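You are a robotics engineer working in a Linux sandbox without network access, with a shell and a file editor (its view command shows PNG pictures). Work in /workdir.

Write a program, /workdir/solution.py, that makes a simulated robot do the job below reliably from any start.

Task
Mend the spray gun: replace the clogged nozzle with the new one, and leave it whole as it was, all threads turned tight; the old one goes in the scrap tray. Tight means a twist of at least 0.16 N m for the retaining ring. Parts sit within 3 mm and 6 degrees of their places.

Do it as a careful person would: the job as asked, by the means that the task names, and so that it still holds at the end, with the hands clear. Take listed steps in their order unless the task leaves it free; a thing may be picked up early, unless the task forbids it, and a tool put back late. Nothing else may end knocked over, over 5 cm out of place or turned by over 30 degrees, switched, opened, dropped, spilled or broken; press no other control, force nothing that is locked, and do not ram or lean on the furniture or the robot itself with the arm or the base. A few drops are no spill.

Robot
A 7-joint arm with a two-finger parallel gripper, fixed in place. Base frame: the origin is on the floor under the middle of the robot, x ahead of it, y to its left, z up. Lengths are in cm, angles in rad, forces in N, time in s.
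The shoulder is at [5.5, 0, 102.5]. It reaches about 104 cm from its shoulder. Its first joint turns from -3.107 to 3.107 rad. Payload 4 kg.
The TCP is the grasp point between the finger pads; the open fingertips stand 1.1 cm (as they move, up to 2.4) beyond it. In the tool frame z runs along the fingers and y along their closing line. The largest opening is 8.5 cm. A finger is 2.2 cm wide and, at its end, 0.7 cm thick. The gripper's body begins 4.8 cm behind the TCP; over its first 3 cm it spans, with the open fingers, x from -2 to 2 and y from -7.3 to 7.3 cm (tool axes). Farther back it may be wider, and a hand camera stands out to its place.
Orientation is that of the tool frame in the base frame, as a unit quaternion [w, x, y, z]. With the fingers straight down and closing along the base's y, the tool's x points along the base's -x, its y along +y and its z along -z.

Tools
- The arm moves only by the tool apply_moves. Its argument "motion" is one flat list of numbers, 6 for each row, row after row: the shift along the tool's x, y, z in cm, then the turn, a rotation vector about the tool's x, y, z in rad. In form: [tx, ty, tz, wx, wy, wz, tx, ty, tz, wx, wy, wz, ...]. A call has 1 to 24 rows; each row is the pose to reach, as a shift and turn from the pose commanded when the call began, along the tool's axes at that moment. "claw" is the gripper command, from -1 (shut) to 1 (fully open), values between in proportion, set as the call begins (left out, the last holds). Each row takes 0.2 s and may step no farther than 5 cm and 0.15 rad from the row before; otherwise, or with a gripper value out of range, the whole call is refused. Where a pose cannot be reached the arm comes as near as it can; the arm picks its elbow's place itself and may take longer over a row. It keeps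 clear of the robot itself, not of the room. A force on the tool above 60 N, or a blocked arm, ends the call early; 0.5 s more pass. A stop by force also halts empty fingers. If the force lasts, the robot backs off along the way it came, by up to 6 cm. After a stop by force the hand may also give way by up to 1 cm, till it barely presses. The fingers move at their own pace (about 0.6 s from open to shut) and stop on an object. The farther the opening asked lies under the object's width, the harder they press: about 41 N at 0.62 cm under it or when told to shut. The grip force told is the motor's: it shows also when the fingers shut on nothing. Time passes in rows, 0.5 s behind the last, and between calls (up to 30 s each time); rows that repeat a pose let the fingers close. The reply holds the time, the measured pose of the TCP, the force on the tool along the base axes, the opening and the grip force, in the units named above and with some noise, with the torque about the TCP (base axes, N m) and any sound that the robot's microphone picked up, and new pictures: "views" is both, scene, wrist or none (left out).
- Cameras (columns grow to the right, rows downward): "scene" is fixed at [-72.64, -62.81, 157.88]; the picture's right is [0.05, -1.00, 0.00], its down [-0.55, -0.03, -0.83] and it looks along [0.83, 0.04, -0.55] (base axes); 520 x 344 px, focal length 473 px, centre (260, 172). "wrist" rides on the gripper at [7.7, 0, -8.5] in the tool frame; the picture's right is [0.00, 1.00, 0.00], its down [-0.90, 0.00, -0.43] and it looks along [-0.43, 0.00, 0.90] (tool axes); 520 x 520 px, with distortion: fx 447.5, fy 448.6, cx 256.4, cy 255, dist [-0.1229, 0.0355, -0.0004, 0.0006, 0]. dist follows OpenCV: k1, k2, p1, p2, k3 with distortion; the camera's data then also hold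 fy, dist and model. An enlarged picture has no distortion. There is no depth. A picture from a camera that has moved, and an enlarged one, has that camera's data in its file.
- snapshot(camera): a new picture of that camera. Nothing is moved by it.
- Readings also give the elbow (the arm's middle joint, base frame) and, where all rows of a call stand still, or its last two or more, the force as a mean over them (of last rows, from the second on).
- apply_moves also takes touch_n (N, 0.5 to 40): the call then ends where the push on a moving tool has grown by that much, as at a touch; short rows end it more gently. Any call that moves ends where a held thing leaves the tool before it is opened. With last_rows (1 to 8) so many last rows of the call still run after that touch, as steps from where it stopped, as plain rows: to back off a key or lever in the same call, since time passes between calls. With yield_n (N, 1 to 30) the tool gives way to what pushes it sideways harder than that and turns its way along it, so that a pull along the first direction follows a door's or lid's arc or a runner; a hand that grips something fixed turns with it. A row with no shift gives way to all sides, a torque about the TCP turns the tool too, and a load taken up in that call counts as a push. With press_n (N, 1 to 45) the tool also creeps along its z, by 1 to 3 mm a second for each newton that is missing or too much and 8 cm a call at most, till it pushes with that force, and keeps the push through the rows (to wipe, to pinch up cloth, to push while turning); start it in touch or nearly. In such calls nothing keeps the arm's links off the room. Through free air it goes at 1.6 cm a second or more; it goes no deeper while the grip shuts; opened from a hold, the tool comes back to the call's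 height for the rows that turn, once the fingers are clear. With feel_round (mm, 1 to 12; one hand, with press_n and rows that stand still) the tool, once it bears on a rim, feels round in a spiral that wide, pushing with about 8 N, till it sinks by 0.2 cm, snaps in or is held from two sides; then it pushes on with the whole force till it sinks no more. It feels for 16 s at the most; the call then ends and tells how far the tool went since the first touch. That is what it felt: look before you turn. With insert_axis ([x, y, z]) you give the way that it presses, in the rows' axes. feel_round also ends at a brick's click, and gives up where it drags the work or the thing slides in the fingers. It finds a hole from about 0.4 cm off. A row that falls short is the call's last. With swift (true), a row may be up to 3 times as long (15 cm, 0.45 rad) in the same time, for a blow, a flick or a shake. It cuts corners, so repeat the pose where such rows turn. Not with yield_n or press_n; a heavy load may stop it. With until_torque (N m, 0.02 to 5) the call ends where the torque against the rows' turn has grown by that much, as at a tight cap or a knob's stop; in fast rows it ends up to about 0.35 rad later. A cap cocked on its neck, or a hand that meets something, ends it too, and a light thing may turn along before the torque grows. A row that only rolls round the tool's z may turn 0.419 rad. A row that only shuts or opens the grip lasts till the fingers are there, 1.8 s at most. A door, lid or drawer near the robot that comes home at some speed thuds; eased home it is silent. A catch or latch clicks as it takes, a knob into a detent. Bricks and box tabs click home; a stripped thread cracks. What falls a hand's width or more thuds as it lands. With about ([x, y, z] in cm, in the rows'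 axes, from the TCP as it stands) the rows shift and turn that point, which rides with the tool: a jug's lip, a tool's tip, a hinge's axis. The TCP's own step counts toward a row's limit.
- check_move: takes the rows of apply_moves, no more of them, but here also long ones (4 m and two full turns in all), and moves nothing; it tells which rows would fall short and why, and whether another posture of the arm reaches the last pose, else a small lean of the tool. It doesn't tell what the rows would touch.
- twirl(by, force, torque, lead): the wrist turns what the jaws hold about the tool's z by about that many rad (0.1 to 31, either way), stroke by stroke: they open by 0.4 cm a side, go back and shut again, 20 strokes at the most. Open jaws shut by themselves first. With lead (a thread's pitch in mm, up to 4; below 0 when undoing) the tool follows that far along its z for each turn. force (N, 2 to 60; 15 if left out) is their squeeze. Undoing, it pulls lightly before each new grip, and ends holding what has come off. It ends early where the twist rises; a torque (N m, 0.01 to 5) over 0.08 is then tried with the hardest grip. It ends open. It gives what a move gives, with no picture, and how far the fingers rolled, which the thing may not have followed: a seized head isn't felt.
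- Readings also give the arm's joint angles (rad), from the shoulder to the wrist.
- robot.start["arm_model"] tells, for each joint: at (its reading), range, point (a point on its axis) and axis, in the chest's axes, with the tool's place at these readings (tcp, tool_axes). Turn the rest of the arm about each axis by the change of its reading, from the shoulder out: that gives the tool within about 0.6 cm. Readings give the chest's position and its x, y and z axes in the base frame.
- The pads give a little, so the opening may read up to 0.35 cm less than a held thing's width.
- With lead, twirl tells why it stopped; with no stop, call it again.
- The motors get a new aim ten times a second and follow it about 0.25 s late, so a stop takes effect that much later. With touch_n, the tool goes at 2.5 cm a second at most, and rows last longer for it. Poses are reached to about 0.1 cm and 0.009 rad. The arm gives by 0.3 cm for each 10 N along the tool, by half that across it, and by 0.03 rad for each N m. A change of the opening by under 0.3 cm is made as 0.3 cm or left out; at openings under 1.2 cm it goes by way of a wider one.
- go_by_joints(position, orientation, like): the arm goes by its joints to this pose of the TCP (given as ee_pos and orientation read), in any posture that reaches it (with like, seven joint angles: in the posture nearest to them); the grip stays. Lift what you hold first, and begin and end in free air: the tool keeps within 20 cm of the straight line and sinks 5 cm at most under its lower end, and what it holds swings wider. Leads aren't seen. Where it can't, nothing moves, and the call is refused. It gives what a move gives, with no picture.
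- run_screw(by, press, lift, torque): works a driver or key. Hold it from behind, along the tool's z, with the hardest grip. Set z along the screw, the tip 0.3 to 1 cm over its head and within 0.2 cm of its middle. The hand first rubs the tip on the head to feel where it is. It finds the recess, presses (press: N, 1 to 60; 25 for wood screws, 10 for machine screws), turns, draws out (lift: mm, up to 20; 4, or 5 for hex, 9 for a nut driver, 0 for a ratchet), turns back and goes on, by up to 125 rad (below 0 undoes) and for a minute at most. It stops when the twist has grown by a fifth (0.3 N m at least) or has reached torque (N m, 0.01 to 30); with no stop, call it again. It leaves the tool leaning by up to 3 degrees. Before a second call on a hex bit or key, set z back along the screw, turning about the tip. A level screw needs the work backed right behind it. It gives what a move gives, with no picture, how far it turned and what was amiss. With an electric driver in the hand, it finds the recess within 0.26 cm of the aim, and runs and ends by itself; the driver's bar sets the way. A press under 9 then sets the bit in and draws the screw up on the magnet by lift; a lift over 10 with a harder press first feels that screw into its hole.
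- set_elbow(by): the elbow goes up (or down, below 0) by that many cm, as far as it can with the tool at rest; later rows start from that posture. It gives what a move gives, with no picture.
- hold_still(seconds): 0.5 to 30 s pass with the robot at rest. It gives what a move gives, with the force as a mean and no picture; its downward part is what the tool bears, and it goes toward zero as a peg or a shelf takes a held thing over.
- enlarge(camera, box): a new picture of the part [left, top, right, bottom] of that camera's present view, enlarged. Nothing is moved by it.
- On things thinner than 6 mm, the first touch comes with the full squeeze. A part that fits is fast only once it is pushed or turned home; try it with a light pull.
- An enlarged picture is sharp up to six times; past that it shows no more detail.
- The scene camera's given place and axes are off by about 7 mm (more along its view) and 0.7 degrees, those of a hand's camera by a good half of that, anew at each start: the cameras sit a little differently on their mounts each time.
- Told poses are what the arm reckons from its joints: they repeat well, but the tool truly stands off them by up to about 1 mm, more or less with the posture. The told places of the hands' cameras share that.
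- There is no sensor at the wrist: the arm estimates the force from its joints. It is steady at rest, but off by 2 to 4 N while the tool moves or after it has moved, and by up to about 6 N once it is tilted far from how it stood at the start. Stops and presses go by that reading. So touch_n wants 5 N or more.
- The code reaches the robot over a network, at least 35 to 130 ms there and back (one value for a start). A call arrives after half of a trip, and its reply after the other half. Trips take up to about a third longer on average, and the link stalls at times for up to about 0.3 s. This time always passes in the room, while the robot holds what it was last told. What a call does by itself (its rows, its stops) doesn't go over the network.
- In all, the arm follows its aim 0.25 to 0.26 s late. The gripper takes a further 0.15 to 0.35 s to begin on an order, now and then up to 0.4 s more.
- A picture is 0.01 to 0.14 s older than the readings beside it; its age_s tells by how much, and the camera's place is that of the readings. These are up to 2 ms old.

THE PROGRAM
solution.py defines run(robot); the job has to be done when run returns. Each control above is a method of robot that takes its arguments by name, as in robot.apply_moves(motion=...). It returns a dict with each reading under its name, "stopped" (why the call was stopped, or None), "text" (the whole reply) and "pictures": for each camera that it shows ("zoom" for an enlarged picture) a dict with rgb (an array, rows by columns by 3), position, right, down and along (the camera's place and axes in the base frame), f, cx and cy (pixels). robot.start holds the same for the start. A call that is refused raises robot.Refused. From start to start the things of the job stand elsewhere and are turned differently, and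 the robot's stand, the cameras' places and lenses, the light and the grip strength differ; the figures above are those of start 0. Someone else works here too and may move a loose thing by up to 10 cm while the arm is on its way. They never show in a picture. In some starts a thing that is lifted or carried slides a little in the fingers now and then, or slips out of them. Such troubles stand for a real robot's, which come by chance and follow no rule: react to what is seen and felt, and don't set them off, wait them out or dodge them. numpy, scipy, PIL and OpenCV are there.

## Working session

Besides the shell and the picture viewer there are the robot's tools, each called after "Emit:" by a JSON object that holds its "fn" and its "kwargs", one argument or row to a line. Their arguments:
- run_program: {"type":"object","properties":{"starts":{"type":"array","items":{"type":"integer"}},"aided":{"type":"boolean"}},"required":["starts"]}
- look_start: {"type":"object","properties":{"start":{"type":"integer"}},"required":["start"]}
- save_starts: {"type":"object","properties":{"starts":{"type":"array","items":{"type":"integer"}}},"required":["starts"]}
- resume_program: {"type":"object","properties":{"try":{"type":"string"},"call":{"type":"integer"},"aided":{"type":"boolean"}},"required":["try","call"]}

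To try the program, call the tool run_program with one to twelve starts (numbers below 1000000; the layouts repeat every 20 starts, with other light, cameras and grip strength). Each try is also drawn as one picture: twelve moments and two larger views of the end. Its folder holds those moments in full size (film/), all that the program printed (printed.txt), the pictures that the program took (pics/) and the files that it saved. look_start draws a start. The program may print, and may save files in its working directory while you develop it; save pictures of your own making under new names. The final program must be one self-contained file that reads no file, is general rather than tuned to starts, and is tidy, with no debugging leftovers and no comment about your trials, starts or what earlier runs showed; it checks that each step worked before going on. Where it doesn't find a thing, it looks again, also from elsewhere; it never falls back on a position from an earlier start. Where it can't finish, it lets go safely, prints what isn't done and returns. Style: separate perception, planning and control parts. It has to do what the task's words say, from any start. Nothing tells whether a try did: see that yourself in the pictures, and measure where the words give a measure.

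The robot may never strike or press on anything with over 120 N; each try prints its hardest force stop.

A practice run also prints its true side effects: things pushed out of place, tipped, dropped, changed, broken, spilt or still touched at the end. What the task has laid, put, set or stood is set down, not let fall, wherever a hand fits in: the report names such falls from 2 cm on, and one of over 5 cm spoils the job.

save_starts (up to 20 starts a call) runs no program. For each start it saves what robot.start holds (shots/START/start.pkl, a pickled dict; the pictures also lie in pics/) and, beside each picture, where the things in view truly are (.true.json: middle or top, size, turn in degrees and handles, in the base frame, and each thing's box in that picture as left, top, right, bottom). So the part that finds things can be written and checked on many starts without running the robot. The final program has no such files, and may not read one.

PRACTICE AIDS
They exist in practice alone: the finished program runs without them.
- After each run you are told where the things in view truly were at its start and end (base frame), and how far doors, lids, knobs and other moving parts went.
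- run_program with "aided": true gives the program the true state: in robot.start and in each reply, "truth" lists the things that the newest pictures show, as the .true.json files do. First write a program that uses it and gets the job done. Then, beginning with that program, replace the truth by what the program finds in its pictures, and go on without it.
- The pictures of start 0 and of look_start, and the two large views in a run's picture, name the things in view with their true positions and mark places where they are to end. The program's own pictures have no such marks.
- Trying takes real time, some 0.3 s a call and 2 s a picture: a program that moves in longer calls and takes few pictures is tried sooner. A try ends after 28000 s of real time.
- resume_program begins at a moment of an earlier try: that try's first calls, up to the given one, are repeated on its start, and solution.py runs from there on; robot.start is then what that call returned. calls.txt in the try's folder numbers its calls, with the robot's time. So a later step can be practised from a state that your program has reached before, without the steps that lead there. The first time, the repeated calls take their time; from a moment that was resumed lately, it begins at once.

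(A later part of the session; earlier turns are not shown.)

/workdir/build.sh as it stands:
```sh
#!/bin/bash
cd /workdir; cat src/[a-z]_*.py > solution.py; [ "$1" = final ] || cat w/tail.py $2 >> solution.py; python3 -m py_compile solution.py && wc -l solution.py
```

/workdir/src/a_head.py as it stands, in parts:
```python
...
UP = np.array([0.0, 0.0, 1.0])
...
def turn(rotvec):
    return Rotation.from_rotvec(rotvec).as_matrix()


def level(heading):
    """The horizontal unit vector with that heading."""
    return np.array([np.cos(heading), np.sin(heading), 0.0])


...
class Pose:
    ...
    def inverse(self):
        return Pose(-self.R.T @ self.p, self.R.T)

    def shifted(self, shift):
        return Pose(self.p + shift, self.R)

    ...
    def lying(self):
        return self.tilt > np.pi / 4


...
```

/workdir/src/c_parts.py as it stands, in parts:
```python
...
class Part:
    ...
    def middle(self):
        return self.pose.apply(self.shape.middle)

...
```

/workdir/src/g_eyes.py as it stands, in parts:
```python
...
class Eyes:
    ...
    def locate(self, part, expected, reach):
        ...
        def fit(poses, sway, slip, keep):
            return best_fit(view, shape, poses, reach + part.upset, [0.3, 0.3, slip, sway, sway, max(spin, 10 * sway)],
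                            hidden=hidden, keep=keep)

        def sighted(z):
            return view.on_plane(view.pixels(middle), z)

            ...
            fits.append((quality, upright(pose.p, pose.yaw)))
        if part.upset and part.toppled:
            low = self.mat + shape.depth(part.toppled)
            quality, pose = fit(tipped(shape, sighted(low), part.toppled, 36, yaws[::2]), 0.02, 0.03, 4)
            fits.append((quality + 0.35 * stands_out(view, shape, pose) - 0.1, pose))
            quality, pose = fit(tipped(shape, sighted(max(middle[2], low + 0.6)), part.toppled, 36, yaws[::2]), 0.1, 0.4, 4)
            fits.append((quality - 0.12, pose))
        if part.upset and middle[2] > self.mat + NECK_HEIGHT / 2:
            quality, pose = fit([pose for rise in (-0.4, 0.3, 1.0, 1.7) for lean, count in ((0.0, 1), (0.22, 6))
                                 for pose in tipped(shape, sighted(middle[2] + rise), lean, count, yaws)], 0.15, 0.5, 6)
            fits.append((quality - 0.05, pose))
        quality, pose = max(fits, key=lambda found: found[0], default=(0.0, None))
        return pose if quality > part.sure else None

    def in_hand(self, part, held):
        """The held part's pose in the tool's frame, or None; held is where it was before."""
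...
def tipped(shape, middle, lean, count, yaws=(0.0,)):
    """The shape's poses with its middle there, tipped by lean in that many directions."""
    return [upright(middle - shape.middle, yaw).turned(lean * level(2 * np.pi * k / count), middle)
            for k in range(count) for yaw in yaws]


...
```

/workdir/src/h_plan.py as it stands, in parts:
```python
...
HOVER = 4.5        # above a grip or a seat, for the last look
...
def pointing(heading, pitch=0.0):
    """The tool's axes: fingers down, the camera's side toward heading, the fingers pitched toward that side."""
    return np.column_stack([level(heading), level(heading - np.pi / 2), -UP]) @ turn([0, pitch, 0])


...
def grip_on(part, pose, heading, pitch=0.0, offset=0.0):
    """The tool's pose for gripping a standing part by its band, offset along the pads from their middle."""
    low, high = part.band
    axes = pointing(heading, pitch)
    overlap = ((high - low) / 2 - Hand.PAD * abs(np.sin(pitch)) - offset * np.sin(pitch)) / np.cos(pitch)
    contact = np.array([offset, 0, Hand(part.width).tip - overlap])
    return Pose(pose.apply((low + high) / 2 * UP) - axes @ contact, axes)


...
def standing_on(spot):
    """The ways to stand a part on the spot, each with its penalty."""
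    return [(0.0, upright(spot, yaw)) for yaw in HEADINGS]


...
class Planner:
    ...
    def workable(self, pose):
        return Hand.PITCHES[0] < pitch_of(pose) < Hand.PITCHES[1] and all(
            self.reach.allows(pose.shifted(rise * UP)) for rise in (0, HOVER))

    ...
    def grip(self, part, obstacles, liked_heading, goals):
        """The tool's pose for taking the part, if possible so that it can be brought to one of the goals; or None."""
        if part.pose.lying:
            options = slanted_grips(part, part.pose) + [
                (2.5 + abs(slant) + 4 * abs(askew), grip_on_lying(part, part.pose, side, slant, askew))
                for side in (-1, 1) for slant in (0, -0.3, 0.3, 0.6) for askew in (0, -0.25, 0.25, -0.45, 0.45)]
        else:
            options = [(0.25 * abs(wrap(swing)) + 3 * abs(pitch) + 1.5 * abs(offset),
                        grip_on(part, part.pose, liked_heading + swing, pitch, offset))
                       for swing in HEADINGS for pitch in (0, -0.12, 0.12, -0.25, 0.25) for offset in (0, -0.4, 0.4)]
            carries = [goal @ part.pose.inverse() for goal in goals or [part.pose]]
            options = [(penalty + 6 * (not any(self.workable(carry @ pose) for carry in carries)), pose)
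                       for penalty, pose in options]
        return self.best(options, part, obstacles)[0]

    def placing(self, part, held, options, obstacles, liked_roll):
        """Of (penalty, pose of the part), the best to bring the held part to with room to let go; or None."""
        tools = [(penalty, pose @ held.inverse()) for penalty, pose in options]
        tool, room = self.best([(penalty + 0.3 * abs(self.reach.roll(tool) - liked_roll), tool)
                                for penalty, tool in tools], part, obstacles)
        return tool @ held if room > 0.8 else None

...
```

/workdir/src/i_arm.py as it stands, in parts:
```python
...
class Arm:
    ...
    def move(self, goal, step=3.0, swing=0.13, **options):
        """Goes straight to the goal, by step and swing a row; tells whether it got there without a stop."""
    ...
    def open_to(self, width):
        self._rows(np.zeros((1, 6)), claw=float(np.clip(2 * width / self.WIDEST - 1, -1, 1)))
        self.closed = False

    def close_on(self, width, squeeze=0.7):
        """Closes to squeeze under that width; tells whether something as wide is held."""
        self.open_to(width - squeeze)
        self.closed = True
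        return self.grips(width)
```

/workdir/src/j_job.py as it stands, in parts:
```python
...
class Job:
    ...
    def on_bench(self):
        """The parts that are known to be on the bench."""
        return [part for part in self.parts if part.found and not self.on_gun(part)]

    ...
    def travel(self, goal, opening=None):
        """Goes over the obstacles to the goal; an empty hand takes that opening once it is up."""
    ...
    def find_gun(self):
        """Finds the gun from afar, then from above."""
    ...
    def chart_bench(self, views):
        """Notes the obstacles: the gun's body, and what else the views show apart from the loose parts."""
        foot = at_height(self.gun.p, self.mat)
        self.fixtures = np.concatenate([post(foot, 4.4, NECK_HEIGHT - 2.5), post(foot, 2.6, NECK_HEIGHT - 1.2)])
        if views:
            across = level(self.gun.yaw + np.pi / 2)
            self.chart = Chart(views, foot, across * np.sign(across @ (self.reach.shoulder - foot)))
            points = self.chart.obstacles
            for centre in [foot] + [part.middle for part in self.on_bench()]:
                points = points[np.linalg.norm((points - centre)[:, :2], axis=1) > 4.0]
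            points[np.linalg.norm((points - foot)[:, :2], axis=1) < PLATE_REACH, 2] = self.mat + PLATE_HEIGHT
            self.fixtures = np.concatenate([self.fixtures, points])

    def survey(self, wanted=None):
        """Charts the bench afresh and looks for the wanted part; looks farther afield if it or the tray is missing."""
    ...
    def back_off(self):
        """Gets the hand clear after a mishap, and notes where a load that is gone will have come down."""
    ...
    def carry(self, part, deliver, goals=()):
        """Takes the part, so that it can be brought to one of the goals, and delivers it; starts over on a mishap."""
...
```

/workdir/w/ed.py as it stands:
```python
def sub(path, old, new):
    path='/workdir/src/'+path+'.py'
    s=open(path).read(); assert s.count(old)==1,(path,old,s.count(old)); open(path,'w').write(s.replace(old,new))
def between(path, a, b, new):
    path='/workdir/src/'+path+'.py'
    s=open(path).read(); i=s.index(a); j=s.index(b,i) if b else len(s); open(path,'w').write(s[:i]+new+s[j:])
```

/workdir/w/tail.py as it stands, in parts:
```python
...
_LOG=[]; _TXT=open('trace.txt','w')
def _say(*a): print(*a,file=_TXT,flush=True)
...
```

```bash
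cd /workdir; awk '/DROPPED air/{f=1} f' runs/026_start15/trace.txt | grep "FIT\|truth air\|truth clog\|zoom" | cut -c1-130 | head -16; awk '/DROPPED clog/{f=1} f' runs/026_start16/trace.txt | grep -v "settle\|truth [abd-z]\|survey\|travel" | awk '{ if ($1 ~ /^[0-9]+$/) $3=substr($3,length($3)-22); print}' | sed 's/None None 0 None None.*//' | cut -c1-150 | uniq | head -30;  grep "truth ret" runs/026_start14/trace.txt | tail -1; grep "truth ret" runs/024_start12/trace.txt | tail -1
```

```text
        truth air cap [25.3, -36.3, 85.1] -128.0 45
        truth clogged nozzle [26.7, -36.7, 83.4] -135.0 10
        truth air cap [25.3, -36.3, 85.1] -128.0 45
        truth clogged nozzle [26.7, -36.7, 83.4] -135.0 10
        truth air cap [25.3, -36.3, 85.1] -128.0 45
        truth clogged nozzle [26.7, -36.7, 83.4] -135.0 10
135 t= carry/take/pick/locate/zoom enlarge  {'camera': 'wrist', 'box': [112, 130, 413, 430]} None None 0 None None  [('1.67 times;
        truth air cap [25.3, -36.3, 85.1] -128.0 45
        truth clogged nozzle [26.7, -36.7, 83.4] -135.0 10
     FIT ['CAP'] 0.19 p=[26.78, -37.8, 82.51] axis=[-0.002, -0.001, 1.0] yaw=73.0
     FIT ['CAP'] 0.3 p=[26.43, -34.41, 75.66] axis=[0.598, 0.782, -0.174] yaw=-38.8
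     FIT ['CAP'] 0.28 p=[27.4, -39.19, 84.25] axis=[-0.867, 0.465, -0.181] yaw=70.8
     FIT ['CAP'] 0.3 p=[26.58, -37.63, 83.55] axis=[-0.175, -0.149, 0.973] yaw=-2.9
        truth air cap [25.3, -36.3, 85.1] -128.0 45
        truth clogged nozzle [26.7, -36.7, 83.4] -135.0 10
139 t= carry/take/survey/spot/locate/zoom enlarge  {'camera': 'wrist', 'box': [332, 188, 464, 320]} None None 0 None None  [('3.78
#### DROPPED clogged nozzle way1/9 [ 22.1 -41.6  88.9]
159 t=306.3 d_nozzle/carry/back_off apply_moves 1 {'claw': -0.29} [18.38, -45.56, 86.48] [-0.1, -1.2, 1.7] -0.01 3.04 0.1
160 t=309.1 d_nozzle/carry/back_off apply_moves 11 {'touch_n': 20} [18.41, -45.61, 91.07] [-2.4, 0.8, -1.1] -0.1 3.04 0.0
        truth clogged nozzle [18.6, -50.0, 74.8] 38.0 90
     FIT ['NOZZLE'] 0.32 p=[19.23, -49.4, 73.97] axis=[-0.001, -0.001, 1.0] yaw=73.8
     FIT ['NOZZLE'] 0.52 p=[16.47, -49.03, 74.78] axis=[0.954, -0.299, -0.004] yaw=72.6
     FIT ['NOZZLE'] 0.56 p=[16.8, -48.47, 75.81] axis=[0.939, -0.337, -0.069] yaw=70.0
        truth clogged nozzle [18.6, -50.0, 74.8] 38.0 90
172 t= y/take/pick/locate/zoom enlarge {'camera': 'wrist', 'box': [131, 169, 366, 404]} 
        truth clogged nozzle [18.6, -50.0, 74.8] 38.0 90
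     FIT ['NOZZLE'] 0.65 p=[19.75, -51.29, 74.8] axis=[-0.616, 0.788, 0.002] yaw=38.1
     FIT ['NOZZLE'] 0.64 p=[19.76, -51.3, 74.9] axis=[-0.615, 0.788, -0.002] yaw=37.9
174 t= y/take/pick/locate/zoom enlarge {'camera': 'wrist', 'box': [137, 155, 380, 397]} 
        truth clogged nozzle [18.6, -50.0, 74.8] 38.0 90
     FIT ['NOZZLE'] 0.68 p=[19.73, -51.34, 74.81] axis=[-0.609, 0.793, -0.001] yaw=37.5
     FIT ['NOZZLE'] 0.67 p=[19.74, -51.37, 74.88] axis=[-0.609, 0.793, -0.005] yaw=37.5
175 t=333.1 _nozzle/carry/take/pick apply_moves 2 [18.82, -50.29, 81.02] [0.1, -1.1, 1.3] 0.01 2.96 0.1
176 t=334.8 _nozzle/carry/take/pick apply_moves 11 {'touch_n': 7.0} [18.84, -50.22, 79.31] [-1.0, -1.1, 1.6] -0.05 2.96 0.0 stopped in row 6: the forc
177 t=335.8 le/carry/take/pick/rise apply_moves 2 [18.84, -50.22, 79.6] [-1.4, -1.7, -0.4] -0.08 2.96 0.1
178 t=338.6 d_nozzle/carry/back_off apply_moves 11 {'touch_n': 20} [18.87, -50.21, 84.15] [-1.8, -0.6, -0.8] -0.05 2.96 0.0
        truth clogged nozzle [18.6, -50.0, 74.8] 38.0 90
     FIT ['NOZZLE'] 0.3 p=[19.2, -49.47, 73.97] axis=[-0.0, -0.0, 1.0] yaw=37.5
     FIT ['NOZZLE'] 0.52 p=[16.5, -49.26, 74.77] axis=[0.985, -0.171, 0.001] yaw=80.1
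     FIT ['NOZZLE'] 0.52 p=[16.82, -48.88, 75.61] axis=[0.988, -0.148, 0.031] yaw=79.8
        truth clogged nozzle [18.6, -50.0, 74.8] 38.0 90
190 t= y/take/pick/locate/zoom enlarge {'camera': 'wrist', 'box': [138, 138, 383, 383]} 
        truth clogged nozzle [18.6, -50.0, 74.8] 38.0 90
     FIT ['NOZZLE'] 0.6 p=[19.77, -51.29, 74.85] axis=[-0.618, 0.786, -0.001] yaw=38.1
     FIT ['NOZZLE'] 0.66 p=[19.84, -51.26, 75.01] axis=[-0.621, 0.783, -0.014] yaw=37.8
192 t= y/take/pick/locate/zoom enlarge {'camera': 'wrist', 'box': [136, 154, 377, 395]} 
        truth retaining ring [23.0, -43.9, 74.8] 165.0 180
        truth retaining ring [23.6, -41.3, 74.8] -154.0 180
```

```bash
cd /workdir/w; cat > e7.py <<'E'
from ed import *
sub('a_head','return self.tilt > np.pi / 4','return self.tilt > 1.1')
sub('h_plan','''    """The tool's pose for gripping a standing part by its band, offset along the pads from their middle."""
    low, high = part.band
    axes = pointing(heading, pitch)
''','''    """The tool's pose for gripping a standing or leaning part by its band, offset along the pads from their middle."""
    low, high = part.band
    axes = turn(np.cross(UP, pose.axis) / np.sinc(pose.tilt / np.pi)) @ pointing(heading, pitch)
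''')
sub('h_plan','''            options = [(penalty + 6 * (not any(self.workable(carry @ pose) for carry in carries)), pose)
                       for penalty, pose in options]
''','''            options = [(penalty + 10 * abs(pose.R[2, 1]) + 6 * (not any(self.workable(c @ pose) for c in carries)), pose)
                       for penalty, pose in options]
''')
sub('g_eyes','''            quality, pose = fit([pose for rise in (-0.4, 0.3, 1.0, 1.7) for lean, count in ((0.0, 1), (0.22, 6))
                                 for pose in tipped(shape, sighted(middle[2] + rise), lean, count, yaws)], 0.15, 0.5, 6)
''','''            leans = ((0.0, 1), (0.22, 6), (0.48, 12), (0.78, 16))
            quality, pose = fit([pose for rise in (-0.3, 0.5, 1.4) for lean, count in leans
                                 for pose in tipped(shape, sighted(middle[2] + rise), lean, count, yaws[1::2])], 0.15, 0.5, 8)
''')
sub('j_job','''            for centre in [foot] + [part.middle for part in self.on_bench()]:
                points = points[np.linalg.norm((points - centre)[:, :2], axis=1) > 4.0]
''','''            for part in self.on_bench():
                points = points[np.linalg.norm((points - part.middle)[:, :2], axis=1) > part.shape.radius + 1.2]
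''')
E
python3 e7.py; sed -n '/def locate/,/def in_hand/p' ../src/g_eyes.py
```

```text
    def locate(self, part, expected, reach):
        """The part's pose, if it is within reach of the expected one or has fallen near there; else None."""
        shape, hidden = part.shape, self.behind_fingers()
        middle = expected.apply(shape.middle)
        view = self.zoom(middle, shape.radius + reach + 0.8 + 1.5 * part.upset)
        yaws = expected.yaw + (np.arange(-3, 4) * np.pi / 7 if shape.horn else np.zeros(1))
        spin = 0.3 if shape.horn else 0.001

        def fit(poses, sway, slip, keep):
            return best_fit(view, shape, poses, reach + part.upset, [0.3, 0.3, slip, sway, sway, max(spin, 10 * sway)],
                            hidden=hidden, keep=keep)

        def sighted(z):
            return view.on_plane(view.pixels(middle), z)

        fits = []
        if expected.tilt < 0.01:
            quality, pose = fit([upright(expected.p, yaw) for yaw in yaws], 0.005, 0.03, 2)
            fits.append((quality, upright(pose.p, pose.yaw)))
        if part.upset and part.toppled:
            low = self.mat + shape.depth(part.toppled)
            quality, pose = fit(tipped(shape, sighted(low), part.toppled, 36, yaws[::2]), 0.02, 0.03, 4)
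            fits.append((quality + 0.35 * stands_out(view, shape, pose) - 0.1, pose))
            quality, pose = fit(tipped(shape, sighted(max(middle[2], low + 0.6)), part.toppled, 36, yaws[::2]), 0.1, 0.4, 4)
            fits.append((quality - 0.12, pose))
        if part.upset and middle[2] > self.mat + NECK_HEIGHT / 2:
            leans = ((0.0, 1), (0.22, 6), (0.48, 12), (0.78, 16))
            quality, pose = fit([pose for rise in (-0.3, 0.5, 1.4) for lean, count in leans
                                 for pose in tipped(shape, sighted(middle[2] + rise), lean, count, yaws[1::2])], 0.15, 0.5, 8)
            fits.append((quality - 0.05, pose))
        quality, pose = max(fits, key=lambda found: found[0], default=(0.0, None))
        return pose if quality > part.sure else None

    def in_hand(self, part, held):
```

```bash
cd /workdir/w; cat > e8.py <<'E'
from ed import *
sub('g_eyes','np.arange(-3, 4) * np.pi / 7','np.arange(-4, 4) * np.pi / 8')
sub('g_eyes','yaws[1::2]','yaws[::2]')
E
python3 e8.py; cd ..; cat > w/x_perch.py <<'E'
def _scenario(robot):
    job=Job(robot); job.find_gun(); job.survey(job.new)
    rng=np.random.default_rng(int(abs(job.gun.p[0])*100)+5); arm=job.arm
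    job.carry(job.ring,job.park)
    for part in (job.cap,job.old):
        job.carry(part,lambda:None)
        for k in range(4):
            try:
                job.measure_only()
                off=rng.uniform(0.15,0.5)*level(rng.uniform(0,6.28))+UP*rng.uniform(-1.3,0)
                t=job.planner.placing(part,job.held,standing_on(job.gun.p-part.drop*UP),np.zeros((0,3)),job.ROLL)
                job.travel((t@job.held.inverse()).shifted(HOVER*UP)); arm.move(arm.aim.shifted(off))
                arm.open_to(part.width+1.0); arm.move(arm.aim.shifted(2*UP)); arm.close_on(part.width)
            except Trouble as e: print('real',e)
            _say('#### DROPPED',part.name,k); t=arm.reading['time']
            try:
                job.back_off(); job.survey(None if job.load else part)
                tr=[t for t in _LOG[-1][2].get('truth',[]) if t['name']==part.name]
                print(part.name,k,[(t['centre'],t['tilt']) for t in tr],end=' ')
                job.carry(part,lambda:job.measure_only(),[job.gun])
                print('ok',round(arm.reading['time']-t),np.round(job.held.axis,2))
            except Trouble as e:
                print('failed',e); return
        job.carry(part,job.park)
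def _m(self): self.held=self.eyes.in_hand(self.load,self.held) or self.held
Job.measure_only=_m
_run=_scenario
Job.TRIES=2
E
./build.sh dev w/x_perch.py
```

```text
1636 solution.py
```

Emit:
{"fn": "run_program", "kwargs": {
  "starts": [101,102,104,106,108,115],
  "aided": true
}}

```text
start 101: the program ran to its end; ended at 629 s after 318 calls; force stops 0; side effects: gn clogged was dropped, not set down; picture: runs/027_start101/film.png
truly, at the start (base frame, cm): new nozzle middle [18.3, -46.1, 75.7], turned -67.0 degrees; air cap middle [23.3, -54.5, 84.4], turned -135.0 degrees; retaining ring middle [23.3, -54.5, 82.5], turned -135.0 degrees; scrap tray top [10.6, -67.2, 74.4], turned -135.0 degrees; masking cap middle [43.8, -24.1, 76.6], turned -135.0 degrees; medium masking plug middle [50.8, -29.8, 76.1], turned -135.0 degrees; masking cap middle [48.8, -24.1, 76.6], turned -135.0 degrees; medium masking plug middle [54.5, -26.1, 76.1], turned -135.0 degrees; large masking plug middle [56.2, -31.5, 76.1], turned -135.0 degrees; masking cap middle [48.9, -19.0, 76.6], turned -135.0 degrees
truly, at the end (base frame, cm): new nozzle middle [18.3, -46.1, 75.7], turned -67.0 degrees; air cap middle [7.3, -53.4, 75.8], turned -130.0 degrees; retaining ring middle [29.3, -43.5, 74.8], turned 24.0 degrees; clogged nozzle middle [22.4, -62.8, 75.0], turned 103.0 degrees; scrap tray top [10.6, -67.2, 74.4], turned -135.0 degrees; scrap tray middle [10.6, -67.2, 75.5], turned -135.0 degrees; leaflet middle [28.8, -73.6, 87.3], turned -138.0 degrees
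air cap 0 [([23.4, -54.3, 84.4], 0)] ok 41 [-0.   -0.01 -1.  ]
air cap 1 [([23.4, -54.5, 84.4], 0)] ok 40 [-0.   -0.01 -1.  ]
air cap 2 [([24.2, -54.1, 85.1], 29)] ok 56 [-0.  0. -1.]
air cap 3 [([23.4, -54.4, 84.4], 0)] ok 40 [-0. -0. -1.]
Mishap: the air cap slipped out of the fingers.
clogged nozzle 0 [([7.7, -47.3, 74.8], 90)] ok 88 [-0.14  0.01 -0.99]
clogged nozzle 1 [([22.4, -62.8, 75.0], 108)] Mishap: the clogged nozzle is out of reach.
Mishap: the clogged nozzle is out of reach.
failed the clogged nozzle could not be brought to its place

start 102: the program ran to its end; ended at 501 s after 282 calls; force stops 0; side effects: gn clogged was dropped, not set down; picture: runs/027_start102/film.png
truly, at the start (base frame, cm): new nozzle middle [34.4, -54.5, 75.7], turned -167.0 degrees; air cap middle [23.3, -54.4, 84.4], turned -135.0 degrees; retaining ring middle [23.3, -54.4, 82.5], turned -135.0 degrees; scrap tray top [10.6, -67.2, 74.4], turned -135.0 degrees; masking cap middle [43.8, -24.1, 76.6], turned -135.0 degrees; masking cap middle [48.8, -24.0, 76.6], turned -135.0 degrees; medium masking plug middle [50.8, -29.8, 76.1], turned -135.0 degrees; masking cap middle [48.9, -19.0, 76.6], turned -135.0 degrees; medium masking plug middle [54.5, -26.1, 76.1], turned -135.0 degrees; large masking plug middle [56.2, -31.5, 76.1], turned -135.0 degrees
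truly, at the end (base frame, cm): new nozzle middle [34.4, -54.5, 75.7], turned -167.0 degrees; air cap middle [29.3, -44.5, 75.8], turned -89.0 degrees; retaining ring middle [16.3, -46.4, 74.8], turned 13.0 degrees; clogged nozzle middle [34.5, -56.6, 74.8], turned -69.0 degrees; scrap tray top [10.6, -67.2, 74.4], turned -135.0 degrees; scrap tray middle [10.6, -67.2, 75.5], turned -135.0 degrees; leaflet middle [37.2, -72.4, 87.3], turned -137.0 degrees
air cap 0 [([23.3, -54.5, 84.4], 0)] ok 38 [-0.01 -0.   -1.  ]
air cap 1 [([23.5, -54.4, 84.4], 0)] ok 38 [-0. -0. -1.]
air cap 2 [([23.3, -54.6, 84.4], 0)] ok 39 [-0.  0. -1.]
air cap 3 [([23.3, -54.4, 84.4], 0)] ok 38 [-0. -0. -1.]
clogged nozzle 0 [([18.4, -39.0, 74.8], 90)] ok 84 [ 0.    0.01 -1.  ]
failed the arm was stopped: it fell short

start 104: the program ran to its end; ended at 471 s after 248 calls; force stops 0; side effects: gn clogged was dropped, not set down; picture: runs/027_start104/film.png
truly, at the start (base frame, cm): new nozzle middle [30.5, -51.9, 75.7], turned -157.0 degrees; air cap middle [19.8, -50.9, 84.4], turned -135.0 degrees; retaining ring middle [19.8, -50.9, 82.5], turned -135.0 degrees; scrap tray top [7.1, -63.6, 74.4], turned -135.0 degrees
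truly, at the end (base frame, cm): new nozzle middle [30.5, -51.9, 75.7], turned -157.0 degrees; air cap middle [25.7, -40.9, 75.8], turned -150.0 degrees; retaining ring middle [12.8, -42.9, 74.8], turned 174.0 degrees; clogged nozzle middle [26.7, -56.7, 74.8], turned -164.0 degrees; scrap tray top [7.1, -63.6, 74.4], turned -135.0 degrees; scrap tray middle [7.1, -63.6, 75.5], turned -135.0 degrees; leaflet middle [36.4, -68.1, 87.3], turned -135.0 degrees
air cap 0 [([19.4, -50.1, 85.1], 29)] ok 56 [-0.12 -0.01 -0.99]
air cap 1 [([19.8, -50.9, 84.4], 0)] ok 39 [ 0.  0. -1.]
air cap 2 [([19.9, -50.9, 84.4], 0)] ok 39 [ 0.01 -0.01 -1.  ]
air cap 3 [([19.9, -50.9, 84.4], 0)] ok 39 [ 0. -0. -1.]
clogged nozzle 0 [([26.7, -56.7, 74.8], 90)] Mishap: the clogged nozzle is out of reach.
Mishap: the clogged nozzle is out of reach.
failed the clogged nozzle could not be brought to its place

start 106: the program ran to its end; ended at 839 s after 438 calls; force stops 0; side effects: gn clogged was dropped, not set down; picture: runs/027_start106/film.png
truly, at the start (base frame, cm): new nozzle middle [18.4, -51.0, 75.7], turned 53.0 degrees; air cap middle [33.9, -50.9, 84.4], turned -135.0 degrees; retaining ring middle [33.9, -50.9, 82.5], turned -135.0 degrees; scrap tray top [21.2, -63.6, 74.4], turned -135.0 degrees
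truly, at the end (base frame, cm): new nozzle middle [18.4, -51.0, 75.7], turned 53.0 degrees; air cap middle [24.0, -52.9, 75.8], turned -131.0 degrees; retaining ring middle [26.0, -43.0, 74.8], turned 14.0 degrees; clogged nozzle middle [33.4, -61.1, 74.8], turned 102.0 degrees; scrap tray top [21.2, -63.6, 74.4], turned -135.0 degrees; scrap tray middle [21.2, -63.6, 75.5], turned -135.0 degrees; leaflet middle [49.4, -61.3, 87.3], turned -139.0 degrees
air cap 0 [([34.1, -50.9, 84.4], 0)] ok 39 [-0.   -0.01 -1.  ]
air cap 1 [([33.9, -50.8, 84.4], 0)] ok 40 [-0.03  0.   -1.  ]
air cap 2 [([34.0, -50.9, 84.4], 0)] ok 39 [-0.   -0.01 -1.  ]
air cap 3 [([33.9, -51.0, 84.4], 0)] ok 38 [-0. -0. -1.]
clogged nozzle 0 [([33.9, -50.9, 83.2], 0)] ok 30 [ 0.01 -0.01 -1.  ]
clogged nozzle 1 [([34.5, -39.1, 74.8], 90)] ok 123 [-0.    0.03 -1.  ]
clogged nozzle 2 [([37.7, -40.7, 74.8], 90)] ok 209 [ 0. -0. -1.]
clogged nozzle 3 [([33.4, -61.1, 74.8], 90)] Mishap: the clogged nozzle is out of reach.
Mishap: the clogged nozzle is out of reach.
failed the clogged nozzle could not be brought to its place

start 108: the program ran to its end; ended at 451 s after 246 calls; force stops 0; side effects: gn clogged was dropped, not set down; picture: runs/027_start108/film.png
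truly, at the start (base frame, cm): new nozzle middle [16.8, -49.4, 75.7], turned -32.0 degrees; air cap middle [26.9, -50.9, 84.4], turned -135.0 degrees; retaining ring middle [26.9, -50.9, 82.5], turned -135.0 degrees; scrap tray top [14.1, -63.6, 74.4], turned -135.0 degrees; scrap tray middle [14.1, -63.6, 75.5], turned -135.0 degrees; leaflet middle [32.2, -72.7, 87.3], turned -138.0 degrees
truly, at the end (base frame, cm): new nozzle middle [16.8, -49.4, 75.7], turned -32.0 degrees; air cap middle [32.9, -40.9, 75.8], turned -99.0 degrees; retaining ring middle [21.9, -41.0, 74.8], turned 88.0 degrees; clogged nozzle middle [31.0, -59.0, 74.8], turned 168.0 degrees; scrap tray top [14.1, -63.6, 74.4], turned -135.0 degrees; scrap tray middle [14.1, -63.6, 75.5], turned -135.0 degrees; leaflet middle [32.2, -72.7, 87.3], turned -138.0 degrees
air cap 0 [([27.0, -50.9, 84.4], 0)] ok 40 [-0.01 -0.01 -1.  ]
air cap 1 [([26.9, -51.0, 84.4], 0)] ok 40 [ 0. -0. -1.]
air cap 2 [([26.8, -50.9, 84.4], 0)] ok 39 [ 0.01 -0.01 -1.  ]
air cap 3 [([26.8, -50.8, 84.4], 0)] ok 39 [-0. -0. -1.]
clogged nozzle 0 [([31.0, -59.0, 74.8], 90)] Mishap: the clogged nozzle is out of reach.
Mishap: the clogged nozzle is out of reach.
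failed the clogged nozzle could not be brought to its place

start 115: the program ran to its end; ended at 704 s after 370 calls; force stops 0; side effects: none; picture: runs/027_start115/film.png
truly, at the start (base frame, cm): new nozzle middle [19.8, -27.9, 75.7], turned -87.0 degrees; air cap middle [26.9, -36.8, 84.4], turned -135.0 degrees; retaining ring middle [26.9, -36.8, 82.5], turned -135.0 degrees; scrap tray top [14.1, -49.5, 74.4], turned -135.0 degrees; scrap tray middle [14.1, -49.5, 75.5], turned -135.0 degrees; leaflet middle [41.2, -52.4, 87.3], turned -131.0 degrees
truly, at the end (base frame, cm): new nozzle middle [19.8, -27.9, 75.7], turned -87.0 degrees; air cap middle [14.9, -35.7, 75.8], turned -80.0 degrees; retaining ring middle [31.9, -24.8, 74.8], turned -115.0 degrees; clogged nozzle middle [20.8, -32.8, 75.7], turned 145.0 degrees; scrap tray middle [14.1, -49.5, 75.5], turned -135.0 degrees; leaflet middle [41.2, -52.4, 87.3], turned -131.0 degrees
air cap 0 [([26.8, -36.8, 84.4], 0)] ok 38 [ 0.01 -0.01 -1.  ]
air cap 1 [([25.9, -36.8, 85.1], 30)] ok 57 [ 0.01 -0.01 -1.  ]
air cap 2 [([26.9, -36.7, 84.4], 0)] ok 38 [ 0. -0. -1.]
air cap 3 [([26.9, -36.9, 84.4], 0)] ok 39 [ 0.01 -0.   -1.  ]
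clogged nozzle 0 [([26.9, -36.8, 83.2], 0)] ok 30 [ 0.   -0.02 -1.  ]
clogged nozzle 1 [([26.9, -36.8, 83.2], 0)] ok 29 [ 0.   -0.02 -1.  ]
clogged nozzle 2 [([26.8, -36.8, 83.2], 0)] ok 29 [ 0.   -0.01 -1.  ]
clogged nozzle 3 [([12.9, -29.2, 74.8], 90)] ok 169 [ 0.01  0.02 -1.  ]
```

```bash
cd /workdir && cat build.sh && ./build.sh && wc -l src/*.py solution.py && ls
```

```text
#!/bin/bash
cd /workdir; cat src/[a-z]_*.py > solution.py; [ "$1" = final ] || cat w/tail.py $2 >> solution.py; python3 -m py_compile solution.py && wc -l solution.py
1608 solution.py
    93 src/a_head.py
    95 src/b_shape.py
    96 src/c_parts.py
   187 src/d_view.py
    31 src/e_spot.py
    93 src/f_chart.py
   156 src/g_eyes.py
   265 src/h_plan.py
    88 src/i_arm.py
   444 src/j_job.py
  1608 solution.py
  3156 total
__pycache__
build.sh
pics
runs
shots
solution.py
src
start0
w
```

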